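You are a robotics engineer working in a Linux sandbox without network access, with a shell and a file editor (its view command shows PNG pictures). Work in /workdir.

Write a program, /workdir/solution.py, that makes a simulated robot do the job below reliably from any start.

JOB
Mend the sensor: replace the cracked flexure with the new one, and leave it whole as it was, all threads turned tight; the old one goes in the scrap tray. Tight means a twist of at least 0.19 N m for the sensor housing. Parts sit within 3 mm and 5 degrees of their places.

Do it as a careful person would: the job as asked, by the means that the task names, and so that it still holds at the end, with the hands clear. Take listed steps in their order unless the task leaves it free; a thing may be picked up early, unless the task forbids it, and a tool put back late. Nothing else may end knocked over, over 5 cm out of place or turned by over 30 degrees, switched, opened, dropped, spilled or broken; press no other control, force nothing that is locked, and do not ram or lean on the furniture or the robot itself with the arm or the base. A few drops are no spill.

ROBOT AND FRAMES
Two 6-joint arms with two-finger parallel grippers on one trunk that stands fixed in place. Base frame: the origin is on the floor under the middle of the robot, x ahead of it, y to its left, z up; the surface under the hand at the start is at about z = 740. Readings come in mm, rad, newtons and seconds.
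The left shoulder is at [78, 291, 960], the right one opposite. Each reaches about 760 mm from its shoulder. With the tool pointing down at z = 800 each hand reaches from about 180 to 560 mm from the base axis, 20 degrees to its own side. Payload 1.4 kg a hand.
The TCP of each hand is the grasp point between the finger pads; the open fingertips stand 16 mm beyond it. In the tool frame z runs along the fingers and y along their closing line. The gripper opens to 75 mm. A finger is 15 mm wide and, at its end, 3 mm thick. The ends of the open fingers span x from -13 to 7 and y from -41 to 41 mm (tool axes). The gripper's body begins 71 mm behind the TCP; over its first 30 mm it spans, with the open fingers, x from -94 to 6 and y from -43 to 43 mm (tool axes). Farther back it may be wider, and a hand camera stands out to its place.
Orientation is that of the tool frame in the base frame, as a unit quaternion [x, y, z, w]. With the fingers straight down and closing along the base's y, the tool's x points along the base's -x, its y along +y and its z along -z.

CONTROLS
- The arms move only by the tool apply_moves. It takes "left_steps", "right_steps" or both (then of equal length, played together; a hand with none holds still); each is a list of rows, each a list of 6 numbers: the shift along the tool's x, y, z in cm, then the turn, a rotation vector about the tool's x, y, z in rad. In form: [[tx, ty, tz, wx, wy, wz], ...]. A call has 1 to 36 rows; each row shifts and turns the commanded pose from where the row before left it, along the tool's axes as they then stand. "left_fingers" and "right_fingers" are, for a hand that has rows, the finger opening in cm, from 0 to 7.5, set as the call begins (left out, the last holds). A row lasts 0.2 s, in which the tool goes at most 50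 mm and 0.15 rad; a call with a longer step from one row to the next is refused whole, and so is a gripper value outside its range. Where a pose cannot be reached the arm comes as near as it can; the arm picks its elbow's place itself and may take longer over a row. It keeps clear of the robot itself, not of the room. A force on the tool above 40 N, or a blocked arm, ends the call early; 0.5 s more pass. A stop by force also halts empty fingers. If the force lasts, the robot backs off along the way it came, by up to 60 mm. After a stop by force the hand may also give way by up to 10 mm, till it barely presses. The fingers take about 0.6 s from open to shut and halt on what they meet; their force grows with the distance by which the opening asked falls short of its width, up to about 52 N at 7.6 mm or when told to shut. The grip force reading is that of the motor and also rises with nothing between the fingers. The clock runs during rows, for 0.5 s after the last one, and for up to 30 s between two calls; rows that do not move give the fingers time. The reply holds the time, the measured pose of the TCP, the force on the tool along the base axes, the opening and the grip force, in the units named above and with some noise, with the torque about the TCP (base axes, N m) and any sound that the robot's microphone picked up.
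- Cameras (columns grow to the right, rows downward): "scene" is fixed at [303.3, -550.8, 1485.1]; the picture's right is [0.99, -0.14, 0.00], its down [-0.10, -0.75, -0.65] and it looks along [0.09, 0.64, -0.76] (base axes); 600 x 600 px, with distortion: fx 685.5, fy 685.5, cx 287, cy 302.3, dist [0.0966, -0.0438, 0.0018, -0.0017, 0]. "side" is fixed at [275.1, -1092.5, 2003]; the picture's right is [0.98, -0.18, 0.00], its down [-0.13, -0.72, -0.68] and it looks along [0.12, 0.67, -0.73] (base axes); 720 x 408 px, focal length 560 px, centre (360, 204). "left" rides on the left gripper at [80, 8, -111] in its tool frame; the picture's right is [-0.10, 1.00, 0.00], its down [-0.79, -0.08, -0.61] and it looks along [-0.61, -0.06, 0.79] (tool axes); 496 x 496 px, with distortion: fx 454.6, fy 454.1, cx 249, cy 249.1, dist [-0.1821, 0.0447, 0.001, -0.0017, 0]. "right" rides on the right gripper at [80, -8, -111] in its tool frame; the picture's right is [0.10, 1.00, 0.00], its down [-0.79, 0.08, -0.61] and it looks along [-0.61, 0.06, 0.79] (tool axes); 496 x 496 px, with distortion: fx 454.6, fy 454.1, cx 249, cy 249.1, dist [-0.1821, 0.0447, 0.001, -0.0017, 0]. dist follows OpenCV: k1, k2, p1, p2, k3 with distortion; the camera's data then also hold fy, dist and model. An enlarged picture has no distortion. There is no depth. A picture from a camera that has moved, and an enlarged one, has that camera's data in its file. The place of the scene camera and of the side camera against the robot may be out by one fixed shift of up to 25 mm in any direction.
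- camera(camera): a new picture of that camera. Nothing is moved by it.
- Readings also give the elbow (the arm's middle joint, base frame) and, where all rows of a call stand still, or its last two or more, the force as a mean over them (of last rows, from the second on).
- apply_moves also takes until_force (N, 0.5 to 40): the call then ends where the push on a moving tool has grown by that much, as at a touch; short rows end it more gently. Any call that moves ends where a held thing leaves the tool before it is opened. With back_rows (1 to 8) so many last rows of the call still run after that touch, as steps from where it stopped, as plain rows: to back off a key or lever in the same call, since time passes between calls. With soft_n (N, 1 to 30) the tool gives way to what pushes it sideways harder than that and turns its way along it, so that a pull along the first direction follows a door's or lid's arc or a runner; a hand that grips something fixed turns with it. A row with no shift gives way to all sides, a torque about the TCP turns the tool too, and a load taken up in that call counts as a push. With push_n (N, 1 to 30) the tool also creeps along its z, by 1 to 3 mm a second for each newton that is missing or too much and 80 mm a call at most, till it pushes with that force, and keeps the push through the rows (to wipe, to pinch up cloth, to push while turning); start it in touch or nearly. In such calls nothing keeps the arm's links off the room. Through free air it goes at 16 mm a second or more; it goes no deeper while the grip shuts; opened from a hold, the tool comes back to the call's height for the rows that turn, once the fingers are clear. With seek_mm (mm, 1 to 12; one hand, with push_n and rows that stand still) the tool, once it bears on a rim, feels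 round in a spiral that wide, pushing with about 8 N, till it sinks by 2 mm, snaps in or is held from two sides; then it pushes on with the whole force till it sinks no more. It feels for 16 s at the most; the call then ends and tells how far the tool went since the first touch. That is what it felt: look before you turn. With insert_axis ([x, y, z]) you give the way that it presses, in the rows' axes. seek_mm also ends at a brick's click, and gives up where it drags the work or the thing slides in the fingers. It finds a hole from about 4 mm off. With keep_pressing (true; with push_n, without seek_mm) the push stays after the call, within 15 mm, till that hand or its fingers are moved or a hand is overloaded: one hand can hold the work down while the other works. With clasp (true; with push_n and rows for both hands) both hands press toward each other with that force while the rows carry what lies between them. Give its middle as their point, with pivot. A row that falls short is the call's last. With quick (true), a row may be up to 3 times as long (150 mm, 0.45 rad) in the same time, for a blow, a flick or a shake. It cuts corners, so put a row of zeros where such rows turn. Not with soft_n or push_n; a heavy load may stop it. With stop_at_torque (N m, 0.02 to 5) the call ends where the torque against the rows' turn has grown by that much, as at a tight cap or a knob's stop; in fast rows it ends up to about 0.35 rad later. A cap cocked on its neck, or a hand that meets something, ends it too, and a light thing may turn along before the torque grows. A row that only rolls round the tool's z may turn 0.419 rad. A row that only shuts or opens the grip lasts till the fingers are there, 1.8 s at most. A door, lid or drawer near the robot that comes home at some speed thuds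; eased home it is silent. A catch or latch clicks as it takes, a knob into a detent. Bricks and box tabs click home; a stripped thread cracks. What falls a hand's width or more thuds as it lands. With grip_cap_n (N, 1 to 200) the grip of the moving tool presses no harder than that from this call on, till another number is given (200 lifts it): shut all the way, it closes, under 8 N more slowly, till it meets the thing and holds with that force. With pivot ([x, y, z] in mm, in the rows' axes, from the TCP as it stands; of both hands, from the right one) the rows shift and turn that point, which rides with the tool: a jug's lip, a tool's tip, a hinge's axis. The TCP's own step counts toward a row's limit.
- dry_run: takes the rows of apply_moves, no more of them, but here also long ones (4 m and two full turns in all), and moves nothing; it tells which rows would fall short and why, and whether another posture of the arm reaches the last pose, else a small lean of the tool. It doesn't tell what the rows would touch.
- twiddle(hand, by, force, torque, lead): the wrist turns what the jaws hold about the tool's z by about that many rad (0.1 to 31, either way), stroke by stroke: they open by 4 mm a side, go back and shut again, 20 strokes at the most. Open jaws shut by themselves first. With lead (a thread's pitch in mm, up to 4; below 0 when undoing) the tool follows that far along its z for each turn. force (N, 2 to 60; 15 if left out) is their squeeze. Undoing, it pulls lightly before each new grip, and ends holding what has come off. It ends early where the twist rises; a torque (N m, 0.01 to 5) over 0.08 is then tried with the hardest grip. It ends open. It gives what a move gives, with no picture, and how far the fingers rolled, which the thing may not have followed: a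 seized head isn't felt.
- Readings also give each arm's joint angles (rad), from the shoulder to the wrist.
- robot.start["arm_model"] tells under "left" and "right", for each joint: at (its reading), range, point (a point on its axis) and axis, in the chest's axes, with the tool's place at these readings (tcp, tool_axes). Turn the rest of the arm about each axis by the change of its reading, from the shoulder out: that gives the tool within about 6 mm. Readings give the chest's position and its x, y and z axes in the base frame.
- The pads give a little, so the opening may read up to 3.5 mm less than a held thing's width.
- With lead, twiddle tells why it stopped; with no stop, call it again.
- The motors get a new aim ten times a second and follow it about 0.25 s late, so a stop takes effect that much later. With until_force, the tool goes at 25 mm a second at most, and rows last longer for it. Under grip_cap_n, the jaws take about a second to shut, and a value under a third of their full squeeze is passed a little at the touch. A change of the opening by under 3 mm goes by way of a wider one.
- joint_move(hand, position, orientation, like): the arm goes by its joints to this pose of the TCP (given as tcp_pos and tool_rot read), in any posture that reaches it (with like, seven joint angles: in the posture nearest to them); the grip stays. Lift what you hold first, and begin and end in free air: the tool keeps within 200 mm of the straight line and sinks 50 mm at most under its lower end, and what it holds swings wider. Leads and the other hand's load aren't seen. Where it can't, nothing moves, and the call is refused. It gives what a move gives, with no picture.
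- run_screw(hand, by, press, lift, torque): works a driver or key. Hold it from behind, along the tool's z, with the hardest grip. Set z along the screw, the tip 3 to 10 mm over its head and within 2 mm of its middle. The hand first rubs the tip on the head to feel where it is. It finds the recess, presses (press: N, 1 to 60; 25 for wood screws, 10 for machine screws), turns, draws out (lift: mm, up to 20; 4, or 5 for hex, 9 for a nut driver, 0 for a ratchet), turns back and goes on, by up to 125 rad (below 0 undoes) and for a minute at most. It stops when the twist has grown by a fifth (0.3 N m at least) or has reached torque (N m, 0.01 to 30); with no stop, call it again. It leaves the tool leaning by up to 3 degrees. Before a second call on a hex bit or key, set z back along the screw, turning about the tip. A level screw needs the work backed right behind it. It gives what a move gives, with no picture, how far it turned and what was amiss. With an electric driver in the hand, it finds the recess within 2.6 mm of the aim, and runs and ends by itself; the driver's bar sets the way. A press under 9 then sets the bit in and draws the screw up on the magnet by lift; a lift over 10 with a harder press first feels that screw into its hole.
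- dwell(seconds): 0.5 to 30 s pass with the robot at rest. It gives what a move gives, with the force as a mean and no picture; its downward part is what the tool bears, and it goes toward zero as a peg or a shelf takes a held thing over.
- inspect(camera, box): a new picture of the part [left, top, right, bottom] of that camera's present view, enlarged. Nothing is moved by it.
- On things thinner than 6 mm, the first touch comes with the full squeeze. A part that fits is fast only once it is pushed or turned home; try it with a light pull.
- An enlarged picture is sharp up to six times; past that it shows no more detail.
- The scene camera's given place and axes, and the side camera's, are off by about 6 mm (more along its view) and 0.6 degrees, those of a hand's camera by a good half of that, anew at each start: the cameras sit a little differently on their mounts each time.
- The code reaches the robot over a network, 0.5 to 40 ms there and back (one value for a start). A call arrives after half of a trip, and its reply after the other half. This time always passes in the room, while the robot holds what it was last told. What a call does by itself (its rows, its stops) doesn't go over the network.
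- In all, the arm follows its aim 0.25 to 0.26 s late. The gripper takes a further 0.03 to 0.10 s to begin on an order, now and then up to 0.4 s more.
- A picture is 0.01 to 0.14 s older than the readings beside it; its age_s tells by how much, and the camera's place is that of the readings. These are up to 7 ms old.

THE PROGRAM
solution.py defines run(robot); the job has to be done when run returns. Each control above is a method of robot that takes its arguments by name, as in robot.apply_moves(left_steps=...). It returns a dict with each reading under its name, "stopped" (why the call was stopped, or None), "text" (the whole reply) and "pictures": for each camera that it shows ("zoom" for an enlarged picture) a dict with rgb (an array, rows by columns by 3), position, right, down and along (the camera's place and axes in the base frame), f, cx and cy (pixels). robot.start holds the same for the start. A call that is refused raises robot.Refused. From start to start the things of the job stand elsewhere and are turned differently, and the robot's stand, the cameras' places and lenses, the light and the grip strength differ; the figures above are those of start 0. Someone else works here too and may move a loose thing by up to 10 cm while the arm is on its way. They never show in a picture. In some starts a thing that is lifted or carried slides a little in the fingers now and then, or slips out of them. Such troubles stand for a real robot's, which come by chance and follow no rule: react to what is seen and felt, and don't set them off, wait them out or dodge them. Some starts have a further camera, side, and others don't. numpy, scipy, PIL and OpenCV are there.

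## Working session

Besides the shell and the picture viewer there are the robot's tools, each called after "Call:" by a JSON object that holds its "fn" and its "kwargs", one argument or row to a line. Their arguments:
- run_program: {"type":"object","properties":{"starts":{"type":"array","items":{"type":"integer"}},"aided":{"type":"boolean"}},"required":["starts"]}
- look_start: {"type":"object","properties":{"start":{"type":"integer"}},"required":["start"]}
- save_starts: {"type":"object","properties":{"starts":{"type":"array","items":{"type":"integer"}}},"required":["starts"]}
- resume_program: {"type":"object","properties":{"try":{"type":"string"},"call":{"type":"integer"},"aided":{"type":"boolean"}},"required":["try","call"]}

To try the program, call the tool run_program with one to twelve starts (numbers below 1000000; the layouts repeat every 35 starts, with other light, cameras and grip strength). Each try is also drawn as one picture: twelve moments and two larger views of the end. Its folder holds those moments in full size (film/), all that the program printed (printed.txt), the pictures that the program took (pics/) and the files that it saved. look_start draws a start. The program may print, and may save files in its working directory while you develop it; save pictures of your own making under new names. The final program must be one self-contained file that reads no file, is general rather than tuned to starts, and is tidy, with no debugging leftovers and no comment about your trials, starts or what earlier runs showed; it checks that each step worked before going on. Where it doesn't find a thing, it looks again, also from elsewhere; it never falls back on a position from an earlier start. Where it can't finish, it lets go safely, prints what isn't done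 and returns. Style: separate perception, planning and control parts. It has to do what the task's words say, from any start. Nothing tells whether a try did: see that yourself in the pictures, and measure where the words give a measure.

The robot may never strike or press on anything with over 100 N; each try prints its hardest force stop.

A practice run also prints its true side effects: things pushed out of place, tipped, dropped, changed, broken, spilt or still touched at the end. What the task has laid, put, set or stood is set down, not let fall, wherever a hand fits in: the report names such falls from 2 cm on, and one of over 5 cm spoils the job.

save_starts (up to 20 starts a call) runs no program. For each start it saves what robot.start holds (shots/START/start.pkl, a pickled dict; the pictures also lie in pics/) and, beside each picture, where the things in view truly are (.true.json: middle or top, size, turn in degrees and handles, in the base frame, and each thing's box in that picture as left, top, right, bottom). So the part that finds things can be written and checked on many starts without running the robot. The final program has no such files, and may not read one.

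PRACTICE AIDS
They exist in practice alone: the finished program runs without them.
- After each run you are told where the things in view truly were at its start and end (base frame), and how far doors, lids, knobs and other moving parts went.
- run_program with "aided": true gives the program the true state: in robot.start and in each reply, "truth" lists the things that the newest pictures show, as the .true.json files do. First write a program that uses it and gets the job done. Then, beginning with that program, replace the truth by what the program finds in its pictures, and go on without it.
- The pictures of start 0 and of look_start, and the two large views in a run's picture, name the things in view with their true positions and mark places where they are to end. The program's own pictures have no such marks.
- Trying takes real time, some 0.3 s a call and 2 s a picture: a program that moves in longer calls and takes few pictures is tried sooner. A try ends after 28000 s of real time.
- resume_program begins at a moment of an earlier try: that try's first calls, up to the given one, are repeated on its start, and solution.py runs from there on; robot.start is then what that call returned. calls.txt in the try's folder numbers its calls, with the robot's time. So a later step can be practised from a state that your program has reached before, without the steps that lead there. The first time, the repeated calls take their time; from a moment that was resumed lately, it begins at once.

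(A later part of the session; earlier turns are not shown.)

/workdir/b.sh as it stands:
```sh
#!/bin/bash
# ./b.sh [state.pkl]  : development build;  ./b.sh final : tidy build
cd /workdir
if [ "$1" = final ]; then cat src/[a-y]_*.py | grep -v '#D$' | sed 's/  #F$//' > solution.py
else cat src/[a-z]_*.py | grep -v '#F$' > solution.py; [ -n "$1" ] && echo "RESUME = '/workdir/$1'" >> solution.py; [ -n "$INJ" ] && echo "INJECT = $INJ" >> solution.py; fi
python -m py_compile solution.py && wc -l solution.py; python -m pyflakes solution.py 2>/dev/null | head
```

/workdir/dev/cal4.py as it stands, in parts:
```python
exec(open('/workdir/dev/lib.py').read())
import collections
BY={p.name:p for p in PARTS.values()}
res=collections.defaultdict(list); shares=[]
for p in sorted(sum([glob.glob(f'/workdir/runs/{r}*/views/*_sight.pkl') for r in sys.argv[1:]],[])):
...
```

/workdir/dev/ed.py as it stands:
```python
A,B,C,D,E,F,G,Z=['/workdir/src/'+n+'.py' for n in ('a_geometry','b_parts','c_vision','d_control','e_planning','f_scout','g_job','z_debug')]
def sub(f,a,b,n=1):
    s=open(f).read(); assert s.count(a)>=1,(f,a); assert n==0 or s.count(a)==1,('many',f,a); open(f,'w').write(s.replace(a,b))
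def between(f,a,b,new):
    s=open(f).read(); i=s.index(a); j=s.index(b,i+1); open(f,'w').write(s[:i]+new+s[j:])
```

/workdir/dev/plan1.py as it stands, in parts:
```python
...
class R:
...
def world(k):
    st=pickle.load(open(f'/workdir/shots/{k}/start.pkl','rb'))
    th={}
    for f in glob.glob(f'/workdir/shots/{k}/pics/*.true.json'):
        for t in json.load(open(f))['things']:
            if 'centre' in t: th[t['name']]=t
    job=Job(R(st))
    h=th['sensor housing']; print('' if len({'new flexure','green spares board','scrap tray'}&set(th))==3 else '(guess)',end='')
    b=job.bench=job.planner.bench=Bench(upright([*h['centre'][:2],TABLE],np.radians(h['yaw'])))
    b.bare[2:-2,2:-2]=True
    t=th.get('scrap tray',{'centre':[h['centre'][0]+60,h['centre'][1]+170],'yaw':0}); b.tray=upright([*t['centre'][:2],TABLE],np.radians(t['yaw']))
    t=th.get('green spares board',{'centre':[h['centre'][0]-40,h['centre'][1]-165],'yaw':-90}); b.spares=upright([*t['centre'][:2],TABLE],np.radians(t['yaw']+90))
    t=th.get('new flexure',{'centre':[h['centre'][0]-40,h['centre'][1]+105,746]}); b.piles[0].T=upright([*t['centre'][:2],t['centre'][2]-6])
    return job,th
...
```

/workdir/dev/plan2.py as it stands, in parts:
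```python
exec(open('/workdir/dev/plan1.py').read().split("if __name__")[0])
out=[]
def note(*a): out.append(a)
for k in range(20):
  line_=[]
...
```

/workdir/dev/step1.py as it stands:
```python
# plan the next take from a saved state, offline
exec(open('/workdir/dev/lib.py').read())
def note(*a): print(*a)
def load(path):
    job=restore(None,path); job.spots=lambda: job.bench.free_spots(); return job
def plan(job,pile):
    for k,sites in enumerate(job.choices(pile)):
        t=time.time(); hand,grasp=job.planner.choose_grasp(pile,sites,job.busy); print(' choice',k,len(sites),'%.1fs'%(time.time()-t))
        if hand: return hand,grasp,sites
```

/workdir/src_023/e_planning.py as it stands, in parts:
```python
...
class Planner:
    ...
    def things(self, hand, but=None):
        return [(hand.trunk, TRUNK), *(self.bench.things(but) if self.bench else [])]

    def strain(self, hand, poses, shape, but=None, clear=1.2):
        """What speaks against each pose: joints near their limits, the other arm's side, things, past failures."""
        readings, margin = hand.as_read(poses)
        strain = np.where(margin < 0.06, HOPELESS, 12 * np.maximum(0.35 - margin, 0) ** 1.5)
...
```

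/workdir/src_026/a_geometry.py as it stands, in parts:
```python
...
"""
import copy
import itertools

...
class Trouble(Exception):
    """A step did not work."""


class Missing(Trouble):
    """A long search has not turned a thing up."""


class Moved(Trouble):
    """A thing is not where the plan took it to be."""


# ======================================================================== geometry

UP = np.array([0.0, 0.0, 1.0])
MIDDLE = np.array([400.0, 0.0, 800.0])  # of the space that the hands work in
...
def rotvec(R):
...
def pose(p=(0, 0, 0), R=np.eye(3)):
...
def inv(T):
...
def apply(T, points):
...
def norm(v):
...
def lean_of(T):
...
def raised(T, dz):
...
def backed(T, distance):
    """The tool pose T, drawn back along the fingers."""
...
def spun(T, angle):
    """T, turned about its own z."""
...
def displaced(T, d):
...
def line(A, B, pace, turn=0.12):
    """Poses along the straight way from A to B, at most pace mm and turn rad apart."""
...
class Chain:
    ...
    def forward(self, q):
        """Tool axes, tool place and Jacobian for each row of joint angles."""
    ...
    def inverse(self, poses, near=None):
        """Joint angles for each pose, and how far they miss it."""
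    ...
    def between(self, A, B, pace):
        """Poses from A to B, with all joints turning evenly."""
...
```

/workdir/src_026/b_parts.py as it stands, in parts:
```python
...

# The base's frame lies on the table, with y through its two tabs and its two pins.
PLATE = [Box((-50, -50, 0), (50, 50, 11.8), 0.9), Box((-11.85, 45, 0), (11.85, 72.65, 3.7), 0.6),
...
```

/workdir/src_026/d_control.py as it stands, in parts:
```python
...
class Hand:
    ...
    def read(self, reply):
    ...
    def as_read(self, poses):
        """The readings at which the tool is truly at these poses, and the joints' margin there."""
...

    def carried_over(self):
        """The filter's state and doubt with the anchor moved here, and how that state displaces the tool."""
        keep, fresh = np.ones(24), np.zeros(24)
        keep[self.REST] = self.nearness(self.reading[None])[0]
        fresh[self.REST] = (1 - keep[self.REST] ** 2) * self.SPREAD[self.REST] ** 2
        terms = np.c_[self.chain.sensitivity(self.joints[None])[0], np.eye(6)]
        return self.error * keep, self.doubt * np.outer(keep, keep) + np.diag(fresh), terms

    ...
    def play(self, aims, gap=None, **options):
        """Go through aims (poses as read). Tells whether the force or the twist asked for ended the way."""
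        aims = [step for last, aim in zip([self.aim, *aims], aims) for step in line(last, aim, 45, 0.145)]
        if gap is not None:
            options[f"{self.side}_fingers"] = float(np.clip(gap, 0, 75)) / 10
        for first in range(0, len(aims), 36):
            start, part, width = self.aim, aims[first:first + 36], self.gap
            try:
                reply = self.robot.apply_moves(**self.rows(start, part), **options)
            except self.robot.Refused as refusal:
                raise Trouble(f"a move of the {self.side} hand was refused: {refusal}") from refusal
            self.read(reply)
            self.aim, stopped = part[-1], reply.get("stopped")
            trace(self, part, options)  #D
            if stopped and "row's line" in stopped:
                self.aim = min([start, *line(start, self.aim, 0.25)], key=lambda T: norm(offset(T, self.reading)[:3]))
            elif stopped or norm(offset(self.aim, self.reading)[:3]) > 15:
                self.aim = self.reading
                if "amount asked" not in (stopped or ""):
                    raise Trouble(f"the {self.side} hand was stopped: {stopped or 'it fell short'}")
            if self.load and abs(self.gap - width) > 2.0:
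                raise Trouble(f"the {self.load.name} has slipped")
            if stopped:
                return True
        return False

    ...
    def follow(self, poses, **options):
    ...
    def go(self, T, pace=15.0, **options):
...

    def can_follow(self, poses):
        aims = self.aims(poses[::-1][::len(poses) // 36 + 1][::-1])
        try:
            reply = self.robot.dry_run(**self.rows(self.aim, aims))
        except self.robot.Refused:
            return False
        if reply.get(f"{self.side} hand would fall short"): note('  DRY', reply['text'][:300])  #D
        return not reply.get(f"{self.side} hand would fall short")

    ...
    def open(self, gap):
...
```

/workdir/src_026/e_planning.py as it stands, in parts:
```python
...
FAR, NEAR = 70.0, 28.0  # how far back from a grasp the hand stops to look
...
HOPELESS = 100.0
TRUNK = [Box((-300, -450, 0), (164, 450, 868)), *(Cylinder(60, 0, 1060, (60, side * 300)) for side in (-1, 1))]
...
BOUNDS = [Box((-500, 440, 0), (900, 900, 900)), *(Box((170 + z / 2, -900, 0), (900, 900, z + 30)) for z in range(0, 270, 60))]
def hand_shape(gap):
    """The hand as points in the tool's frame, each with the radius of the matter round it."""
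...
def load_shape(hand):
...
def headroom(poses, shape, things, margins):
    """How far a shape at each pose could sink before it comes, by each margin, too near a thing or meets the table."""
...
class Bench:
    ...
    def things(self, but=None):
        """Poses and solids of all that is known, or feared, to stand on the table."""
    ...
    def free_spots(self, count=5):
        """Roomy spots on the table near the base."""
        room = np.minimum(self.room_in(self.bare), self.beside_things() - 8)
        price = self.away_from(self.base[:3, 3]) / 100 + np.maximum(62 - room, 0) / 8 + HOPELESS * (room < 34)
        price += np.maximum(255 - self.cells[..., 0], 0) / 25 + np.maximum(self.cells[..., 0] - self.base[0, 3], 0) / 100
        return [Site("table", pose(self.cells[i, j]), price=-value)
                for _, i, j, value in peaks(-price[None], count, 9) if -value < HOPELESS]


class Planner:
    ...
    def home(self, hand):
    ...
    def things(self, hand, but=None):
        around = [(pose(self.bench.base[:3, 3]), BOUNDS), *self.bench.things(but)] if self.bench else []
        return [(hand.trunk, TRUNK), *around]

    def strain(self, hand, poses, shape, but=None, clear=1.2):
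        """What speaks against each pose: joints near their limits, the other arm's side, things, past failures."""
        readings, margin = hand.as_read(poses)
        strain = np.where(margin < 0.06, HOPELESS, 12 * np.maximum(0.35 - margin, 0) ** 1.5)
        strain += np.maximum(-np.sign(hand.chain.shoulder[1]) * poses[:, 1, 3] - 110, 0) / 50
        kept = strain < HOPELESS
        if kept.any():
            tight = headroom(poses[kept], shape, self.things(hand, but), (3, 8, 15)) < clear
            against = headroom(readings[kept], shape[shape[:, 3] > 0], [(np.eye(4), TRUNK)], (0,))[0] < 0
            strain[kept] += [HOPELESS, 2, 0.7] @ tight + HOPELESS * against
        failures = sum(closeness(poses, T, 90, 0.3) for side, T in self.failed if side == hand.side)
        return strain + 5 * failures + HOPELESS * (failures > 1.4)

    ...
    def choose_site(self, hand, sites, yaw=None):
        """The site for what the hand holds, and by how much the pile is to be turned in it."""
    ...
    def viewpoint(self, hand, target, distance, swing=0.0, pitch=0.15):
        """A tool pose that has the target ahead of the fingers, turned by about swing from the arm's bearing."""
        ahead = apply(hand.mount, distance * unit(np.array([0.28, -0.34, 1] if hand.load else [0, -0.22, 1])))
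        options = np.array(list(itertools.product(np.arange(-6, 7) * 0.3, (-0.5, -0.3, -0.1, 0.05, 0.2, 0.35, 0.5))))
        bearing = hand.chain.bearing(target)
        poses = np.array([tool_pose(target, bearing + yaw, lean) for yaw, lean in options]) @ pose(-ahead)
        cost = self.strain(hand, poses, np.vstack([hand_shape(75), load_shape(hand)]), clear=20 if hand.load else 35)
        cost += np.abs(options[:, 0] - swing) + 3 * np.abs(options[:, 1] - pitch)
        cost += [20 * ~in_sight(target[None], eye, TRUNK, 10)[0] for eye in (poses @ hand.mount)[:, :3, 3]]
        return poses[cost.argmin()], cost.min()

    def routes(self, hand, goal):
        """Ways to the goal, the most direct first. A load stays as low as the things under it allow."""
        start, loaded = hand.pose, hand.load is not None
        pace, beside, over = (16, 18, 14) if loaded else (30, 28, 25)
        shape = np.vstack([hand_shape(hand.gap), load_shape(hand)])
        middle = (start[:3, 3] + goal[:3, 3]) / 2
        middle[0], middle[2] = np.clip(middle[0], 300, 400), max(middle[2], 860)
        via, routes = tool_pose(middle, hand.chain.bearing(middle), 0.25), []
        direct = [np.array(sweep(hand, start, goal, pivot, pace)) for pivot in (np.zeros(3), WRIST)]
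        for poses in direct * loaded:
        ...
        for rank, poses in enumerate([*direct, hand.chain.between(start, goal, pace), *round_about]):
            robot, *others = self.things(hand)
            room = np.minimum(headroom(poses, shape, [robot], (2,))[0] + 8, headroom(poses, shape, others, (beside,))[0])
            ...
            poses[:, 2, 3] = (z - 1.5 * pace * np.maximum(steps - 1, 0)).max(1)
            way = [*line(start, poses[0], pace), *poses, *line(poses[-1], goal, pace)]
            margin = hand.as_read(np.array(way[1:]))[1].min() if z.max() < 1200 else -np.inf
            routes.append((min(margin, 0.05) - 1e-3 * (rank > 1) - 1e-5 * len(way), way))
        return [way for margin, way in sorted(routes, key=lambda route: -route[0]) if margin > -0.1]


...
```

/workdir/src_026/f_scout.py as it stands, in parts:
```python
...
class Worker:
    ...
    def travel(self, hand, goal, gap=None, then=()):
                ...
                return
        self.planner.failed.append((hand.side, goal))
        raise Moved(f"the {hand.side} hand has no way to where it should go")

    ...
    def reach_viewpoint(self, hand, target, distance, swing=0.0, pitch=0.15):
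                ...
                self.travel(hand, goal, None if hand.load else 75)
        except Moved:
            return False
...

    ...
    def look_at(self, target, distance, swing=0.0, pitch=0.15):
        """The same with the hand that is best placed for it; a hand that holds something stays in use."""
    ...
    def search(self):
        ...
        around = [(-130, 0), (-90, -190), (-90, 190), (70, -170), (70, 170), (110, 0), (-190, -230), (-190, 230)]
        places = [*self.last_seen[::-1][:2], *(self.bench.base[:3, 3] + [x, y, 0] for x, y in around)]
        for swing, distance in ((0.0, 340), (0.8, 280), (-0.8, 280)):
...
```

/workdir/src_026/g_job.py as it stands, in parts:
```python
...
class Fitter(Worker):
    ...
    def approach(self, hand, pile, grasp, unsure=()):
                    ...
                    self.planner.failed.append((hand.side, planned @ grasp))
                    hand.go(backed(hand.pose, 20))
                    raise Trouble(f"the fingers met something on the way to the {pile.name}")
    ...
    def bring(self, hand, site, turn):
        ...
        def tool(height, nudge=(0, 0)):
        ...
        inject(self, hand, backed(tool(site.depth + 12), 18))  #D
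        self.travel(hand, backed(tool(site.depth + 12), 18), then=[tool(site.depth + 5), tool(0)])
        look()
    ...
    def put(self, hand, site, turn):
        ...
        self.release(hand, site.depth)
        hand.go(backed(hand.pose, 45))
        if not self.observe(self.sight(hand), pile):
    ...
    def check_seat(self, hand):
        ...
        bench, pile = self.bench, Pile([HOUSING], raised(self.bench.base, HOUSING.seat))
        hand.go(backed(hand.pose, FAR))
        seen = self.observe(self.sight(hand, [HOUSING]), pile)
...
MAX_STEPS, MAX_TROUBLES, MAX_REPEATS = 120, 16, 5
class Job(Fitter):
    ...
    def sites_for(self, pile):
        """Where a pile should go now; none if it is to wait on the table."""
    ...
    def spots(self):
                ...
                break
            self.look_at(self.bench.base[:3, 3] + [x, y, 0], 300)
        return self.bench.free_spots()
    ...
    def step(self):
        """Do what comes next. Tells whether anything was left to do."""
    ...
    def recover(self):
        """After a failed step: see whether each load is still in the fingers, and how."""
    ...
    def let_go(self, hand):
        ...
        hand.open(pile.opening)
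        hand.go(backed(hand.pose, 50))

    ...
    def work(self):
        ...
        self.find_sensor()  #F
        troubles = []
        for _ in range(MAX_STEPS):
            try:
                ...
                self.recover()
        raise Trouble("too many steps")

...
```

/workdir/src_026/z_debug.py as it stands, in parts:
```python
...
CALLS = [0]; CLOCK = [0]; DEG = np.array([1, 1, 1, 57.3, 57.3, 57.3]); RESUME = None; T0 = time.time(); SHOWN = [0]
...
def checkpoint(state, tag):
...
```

```bash
cd /workdir; cat > /tmp/e.py <<'E'
exec(open('/workdir/dev/ed.py').read())
sub(E,'[(pose(self.bench.base[:3, 3]), BOUNDS)','[(self.bench.base, BOUNDS)')
sub(B,"# The base's frame lies on the table, with y through its two tabs and its two pins.","# The base's frame lies on the table, with y through its two tabs and its two pins, and x away from the robot.")
sub(F,'''        places = [*self.last_seen[::-1][:2], *(self.bench.base[:3, 3] + [x, y, 0] for x, y in around)]''',
'''        places = [*self.last_seen[::-1][:2], *(apply(self.bench.base, [x, y, 0]) for x, y in around)]''')
sub(G,'self.look_at(self.bench.base[:3, 3] + [x, y, 0], 300)','self.look_at(apply(self.bench.base, [x, y, 0]), 300)')
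sub(E,'''        price += np.maximum(255 - self.cells[..., 0], 0) / 25 + np.maximum(self.cells[..., 0] - self.base[0, 3], 0) / 100
''','''        price += np.maximum(265 - self.cells[..., 0], 0) / 25  # near the robot
        price += np.maximum(apply(inv(self.base), self.cells)[..., 0], 0) / 100  # near the leaflet
''')
sub(D,'''    def carried_over(self):''','''    def eased(self, poses):
        """The poses, turned about the TCP as far as it takes to keep the wrist off its stops."""
        low, high = self.chain.limits[3:].T
        for _ in range(2):
            joints = self.chain.inverse(self.as_read(poses)[0])[0]
            allowed = np.c_[joints[:, :3], np.clip(joints[:, 3:], low + 0.09, high - 0.09)]
            turns = self.chain.forward(allowed)[0] @ self.chain.forward(joints)[0].transpose(0, 2, 1)
            poses = displaced(poses, np.c_[0 * poses[:, :3, 3], rotvec(turns)])
        return poses

    def carried_over(self):''')
sub(E,'''            way = [*line(start, poses[0], pace), *poses, *line(poses[-1], goal, pace)]
            margin = hand.as_read(np.array(way[1:]))[1].min() if z.max() < 1200 else -np.inf
            routes.append((min(margin, 0.05) - 1e-3 * (rank > 1) - 1e-5 * len(way), way))
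''','''            plain = np.array([*line(start, poses[0], pace), *poses, *line(poses[-1], goal, pace)])
            way = np.array([*hand.eased(plain[:-1]), goal])
            lean = np.linalg.norm(rotvec(way[:, :3, :3] @ plain[:, :3, :3].transpose(0, 2, 1)), axis=1).max()
            margin = hand.as_read(way[1:])[1].min() if z.max() < 1200 and lean < 0.6 else -np.inf
            routes.append((min(margin, 0.05) - 0.01 * lean - 1e-3 * (rank > 1) - 1e-5 * len(way), way))
''')
sub(D,'''    def can_follow(self, poses):''','''    def retreat(self, distance):
        """Draw the tool back along the fingers, as far as the arm can."""
        way = self.eased(np.array(line(self.pose, backed(self.pose, distance), 15)))
        possible = np.cumprod(self.as_read(way)[1] > 0.03).sum()
        if possible:
            self.follow(way[:possible])

    def can_follow(self, poses):''')
sub(G,'hand.go(backed(hand.pose, 20))','hand.retreat(20)')
sub(G,'hand.go(backed(hand.pose, 45))','hand.retreat(45)')
sub(G,'hand.go(backed(hand.pose, FAR))','hand.retreat(FAR)')
sub(G,'hand.go(backed(hand.pose, 50))','hand.retreat(50)')
sub(G,'then=[tool(site.depth + 5), tool(0)])','then=[tool(site.depth + 5), tool(-6)])')
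sub(E,'''[(np.eye(4), TRUNK)], (0,))[0] < 0''','''[(np.eye(4), TRUNK)], (4,))[0] < 10''')
# troubles have weights; recovery is a step like any other
sub(A,'''    """A step did not work."""
''','''    """A step did not work; weight tells how much of the robot's patience that uses up."""

    weight = 1.0
''')
sub(A,'''    """A long search has not turned a thing up."""
''','''    """A long search has not turned a thing up."""

    weight = 3.0


class NoWay(Trouble):
    """A move was planned, but the arm cannot make it."""

    weight = 0.5
''')
sub(A,'''

class Moved(Trouble):
    """A thing is not where the plan took it to be."""
''','')
sub(F,'raise Moved(f"the {hand.side} hand has no way','raise NoWay(f"the {hand.side} hand has no way')
sub(F,'except Moved:','except NoWay:')
sub(G,'raise Moved(','raise Trouble(',0)
between(G,'        troubles = []\n','        raise Trouble("too many steps")','''        troubles, shaken = collections.Counter(), False
        for _ in range(MAX_STEPS):
            try:
                if shaken:
                    self.recover()
                shaken = False
                note('=== STEP', [p.name for p in self.bench.tower], [(p.name, None if p.T is None else p.T[:3, 3].round(1)) for p in self.bench.piles], [h.load and h.load.name for h in self.hands]); checkpoint(self, CALLS[0])  #D
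                if not self.step():
                    return
            except Trouble as trouble:
                note('!!! TROUBLE', trouble)  #D
                troubles[str(trouble)] += trouble.weight
                if sum(troubles.values()) > MAX_TROUBLES or troubles[str(trouble)] > MAX_REPEATS:
                    raise
                print(f"Trying again: {trouble}.")
                shaken = True
''')
sub(A,'import copy\n','import collections\nimport copy\n')
sub('/workdir/dev/plan1.py',"np.radians(h['yaw'])))","np.radians(h['yaw']+90)))")
sub('/workdir/dev/plan2.py',"range(20)","range(20,35)")
E
python /tmp/e.py; sed -n 1,36p src/a_geometry.py; cat > /tmp/t.py <<'E'
exec(open('/workdir/dev/step1.py').read())
os.chdir('/tmp')
def show_routes(job,h,goal):
    t=time.time(); R=job.planner.routes(h,goal); print(len(R),'%.2fs'%(time.time()-t))
    for way in R[:3]:
        m=h.as_read(way)[1]; print('  n',len(way),'margin',m.min().round(3),'zmax',way[:,2,3].max().round(),'lean',np.degrees([lean_of(T@(h.held if h.load else np.diag([1,-1,-1,1]))) for T in way]).round()[::2])
job=load('/workdir/runs/026_start29/states/271.pkl'); h=job.hands[1]
site,turn=job.planner.choose_site(h,job.sites_for(h.load)); show_routes(job,h,backed(raised(spun(site.T,turn),site.depth+12)@inv(h.held),18))
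job=load('/workdir/runs/026_start29/states/298.pkl'); h=job.hands[1]; show_routes(job,h,job.planner.home(h))
E
python /tmp/t.py; python dev/plan2.py
```

```text
"""Mend the force sensor: take it apart, swap the flexure, put it together again.

Lengths are in mm, angles in rad, poses are 4 x 4 matrices. The work frame is the
robot's base frame, pinned to the sensor's base plate as the hand cameras see it.
"""
import collections
import copy
import itertools

import cv2
import numpy as np
from scipy.spatial.transform import Rotation


class Trouble(Exception):
    """A step did not work; weight tells how much of the robot's patience that uses up."""

    weight = 1.0


class Missing(Trouble):
    """A long search has not turned a thing up."""

    weight = 3.0


class NoWay(Trouble):
    """A move was planned, but the arm cannot make it."""

    weight = 0.5


# ======================================================================== geometry

UP = np.array([0.0, 0.0, 1.0])
MIDDLE = np.array([400.0, 0.0, 800.0])  # of the space that the hands work in
site new flexure 0.8980623562776991 ('base', array([472.52, -29.15, 772.  ]), np.float64(0.0))
5 0.27s
  n 20 margin 0.106 zmax 873.0 lean [2. 2. 3. 7. 3. 1. 1. 1. 0. 0.]
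  n 20 margin 0.106 zmax 873.0 lean [2. 2. 3. 7. 3. 1. 1. 1. 0. 0.]
  n 19 margin 0.101 zmax 873.0 lean [2. 2. 3. 7. 5. 1. 1. 1. 0. 0.]
5 0.26s
  n 22 margin 0.12 zmax 1129.0 lean [10. 27.  9.  2.  6. 12. 19. 26. 32. 39. 46.]
  n 22 margin 0.153 zmax 1129.0 lean [10. 27.  7.  2.  6. 12. 19. 26. 32. 39. 46.]
  n 27 margin 0.105 zmax 1129.0 lean [10. 27. 17.  5.  2.  2.  5.  9. 13. 14. 23. 32. 41. 46.]
20   2.8l   2.3l   3.5l   0.2l |   2.8l   2.1l   3.5l   0.2l
(guess)(guess)21   2.8l   2.1l   3.5l   0.2l |   2.8l   2.1l   3.5l   0.2l
22   3.0l 100.0N   3.5r   0.2l |   2.8l   2.1r   3.5r   0.2l
23   2.8l   2.7l   3.5l   0.2l |   2.8l   2.7l   3.5l   0.2l
(guess)(guess)24   4.3r   2.1r   3.2r   0.6r |   4.3r   2.1r   3.2r   0.6r
(guess)(guess)25   2.8l   2.1l   3.5l   0.2l |   2.8l   2.1l   3.5l   0.2l
26   2.8l   2.1l   3.5l   0.2l |   2.8l   2.1l   3.5l   0.2l
27   2.8l   2.8r   3.5r   0.2l |   2.8l   2.8r   3.5r   0.2l
(guess)(guess)28   2.8l   2.3l   3.5l   0.2l |   2.8l   2.3l   3.5l   0.2l
29   3.0l   2.8r   2.6r   0.2l |   3.0l   2.8r   2.6r   0.2l
(guess)(guess)30   2.8l   2.4l   3.5l   0.2l |   2.8l   2.4l   3.5l   0.2l
31   2.8l   2.1r   3.5r   0.2l |   2.8l   2.1r   3.5r   0.2l
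32   2.8l   2.1l   3.5l   0.2l |   2.8l   2.1l   3.5l   0.2l
33   2.8l   3.8l   3.5l   0.3l |   2.8l   3.8l   3.5l   0.3l
34   2.8l   2.8r   3.5r   0.2l |   2.8l   2.8r   3.5r   0.2l
```

```bash
cd /workdir; cat > /tmp/e.py <<'E'
exec(open('/workdir/dev/ed.py').read())
sub(E,'''        around = [(self.bench.base, BOUNDS), *self.bench.things(but)] if self.bench else []
        return [(hand.trunk, TRUNK), *around]
''','''        return [(hand.trunk, TRUNK), *(self.bench.things(but) if self.bench else [])]

    def bounds(self):
        return [(self.bench.base, BOUNDS)] if self.bench else []
''')
sub(E,'''            strain[kept] += [HOPELESS, 2, 0.7] @ tight + HOPELESS * against
''','''            outside = headroom(poses[kept], shape, self.bounds(), (3, 15, 30)) < clear
            strain[kept] += [HOPELESS, 2, 0.7] @ tight + HOPELESS * against + [8, 2, 1] @ outside
''')
sub(E,'''        cost = self.strain(hand, poses, np.vstack([hand_shape(75), load_shape(hand)]), clear=20 if hand.load else 35)
''','''        shape = np.vstack([hand_shape(75), load_shape(hand)])
        cost = self.strain(hand, poses, shape, clear=20 if hand.load else 35)
        cost += HOPELESS * (headroom(poses, shape, self.bounds(), (10,))[0] < 15)
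''')
sub(E,'robot, *others = self.things(hand)','robot, *others = self.things(hand) + self.bounds()')
E
python /tmp/e.py; python dev/plan2.py | head -5
```

```text
20   2.8l   2.8l   3.5l   0.2l |   2.8l   2.1l   3.5l   0.2l
(guess)(guess)21   2.8l   2.1l   3.5l   0.2l |   2.8l   2.1l   3.5l   0.2l
22   4.0l  13.2r   3.5r   0.2l |   2.8l   2.1r   3.5r   0.2l
23   2.8l   2.7l   3.5l   0.2l |   2.8l   2.7l   3.5l   0.2l
(guess)(guess)24   4.3r   2.1r   3.2r   0.6r |   4.3r   2.1r   3.2r   0.6r
```

```bash
cd /workdir; cat > /tmp/e.py <<'E'
exec(open('/workdir/dev/ed.py').read())
sub(E,'self.bounds(), (3, 15, 30)) < clear','self.bounds(), (-30, -15, 0, 15, 30)) < clear')
sub(E,'[8, 2, 1] @ outside','[4, 3, 2, 1, 0.5] @ outside')
E
python /tmp/e.py; python dev/plan2.py | head -3; ./b.sh; python dev/smoke.py 026_start20 0 20 2>&1 | tail -3
```

```text
20   2.8l   2.8l   3.5l   0.2l |   2.8l   2.1l   3.5l   0.2l
(guess)(guess)21   2.8l   2.1l   3.5l   0.2l |   2.8l   2.1l   3.5l   0.2l
22   3.5l   5.1r   3.5r   0.2l |   2.8l   2.1r   3.5r   0.2l
2360 solution.py
    if not hand.sightings:
           ^^^^^^^^^^^^^^
AttributeError: 'NoneType' object has no attribute 'sightings'
```

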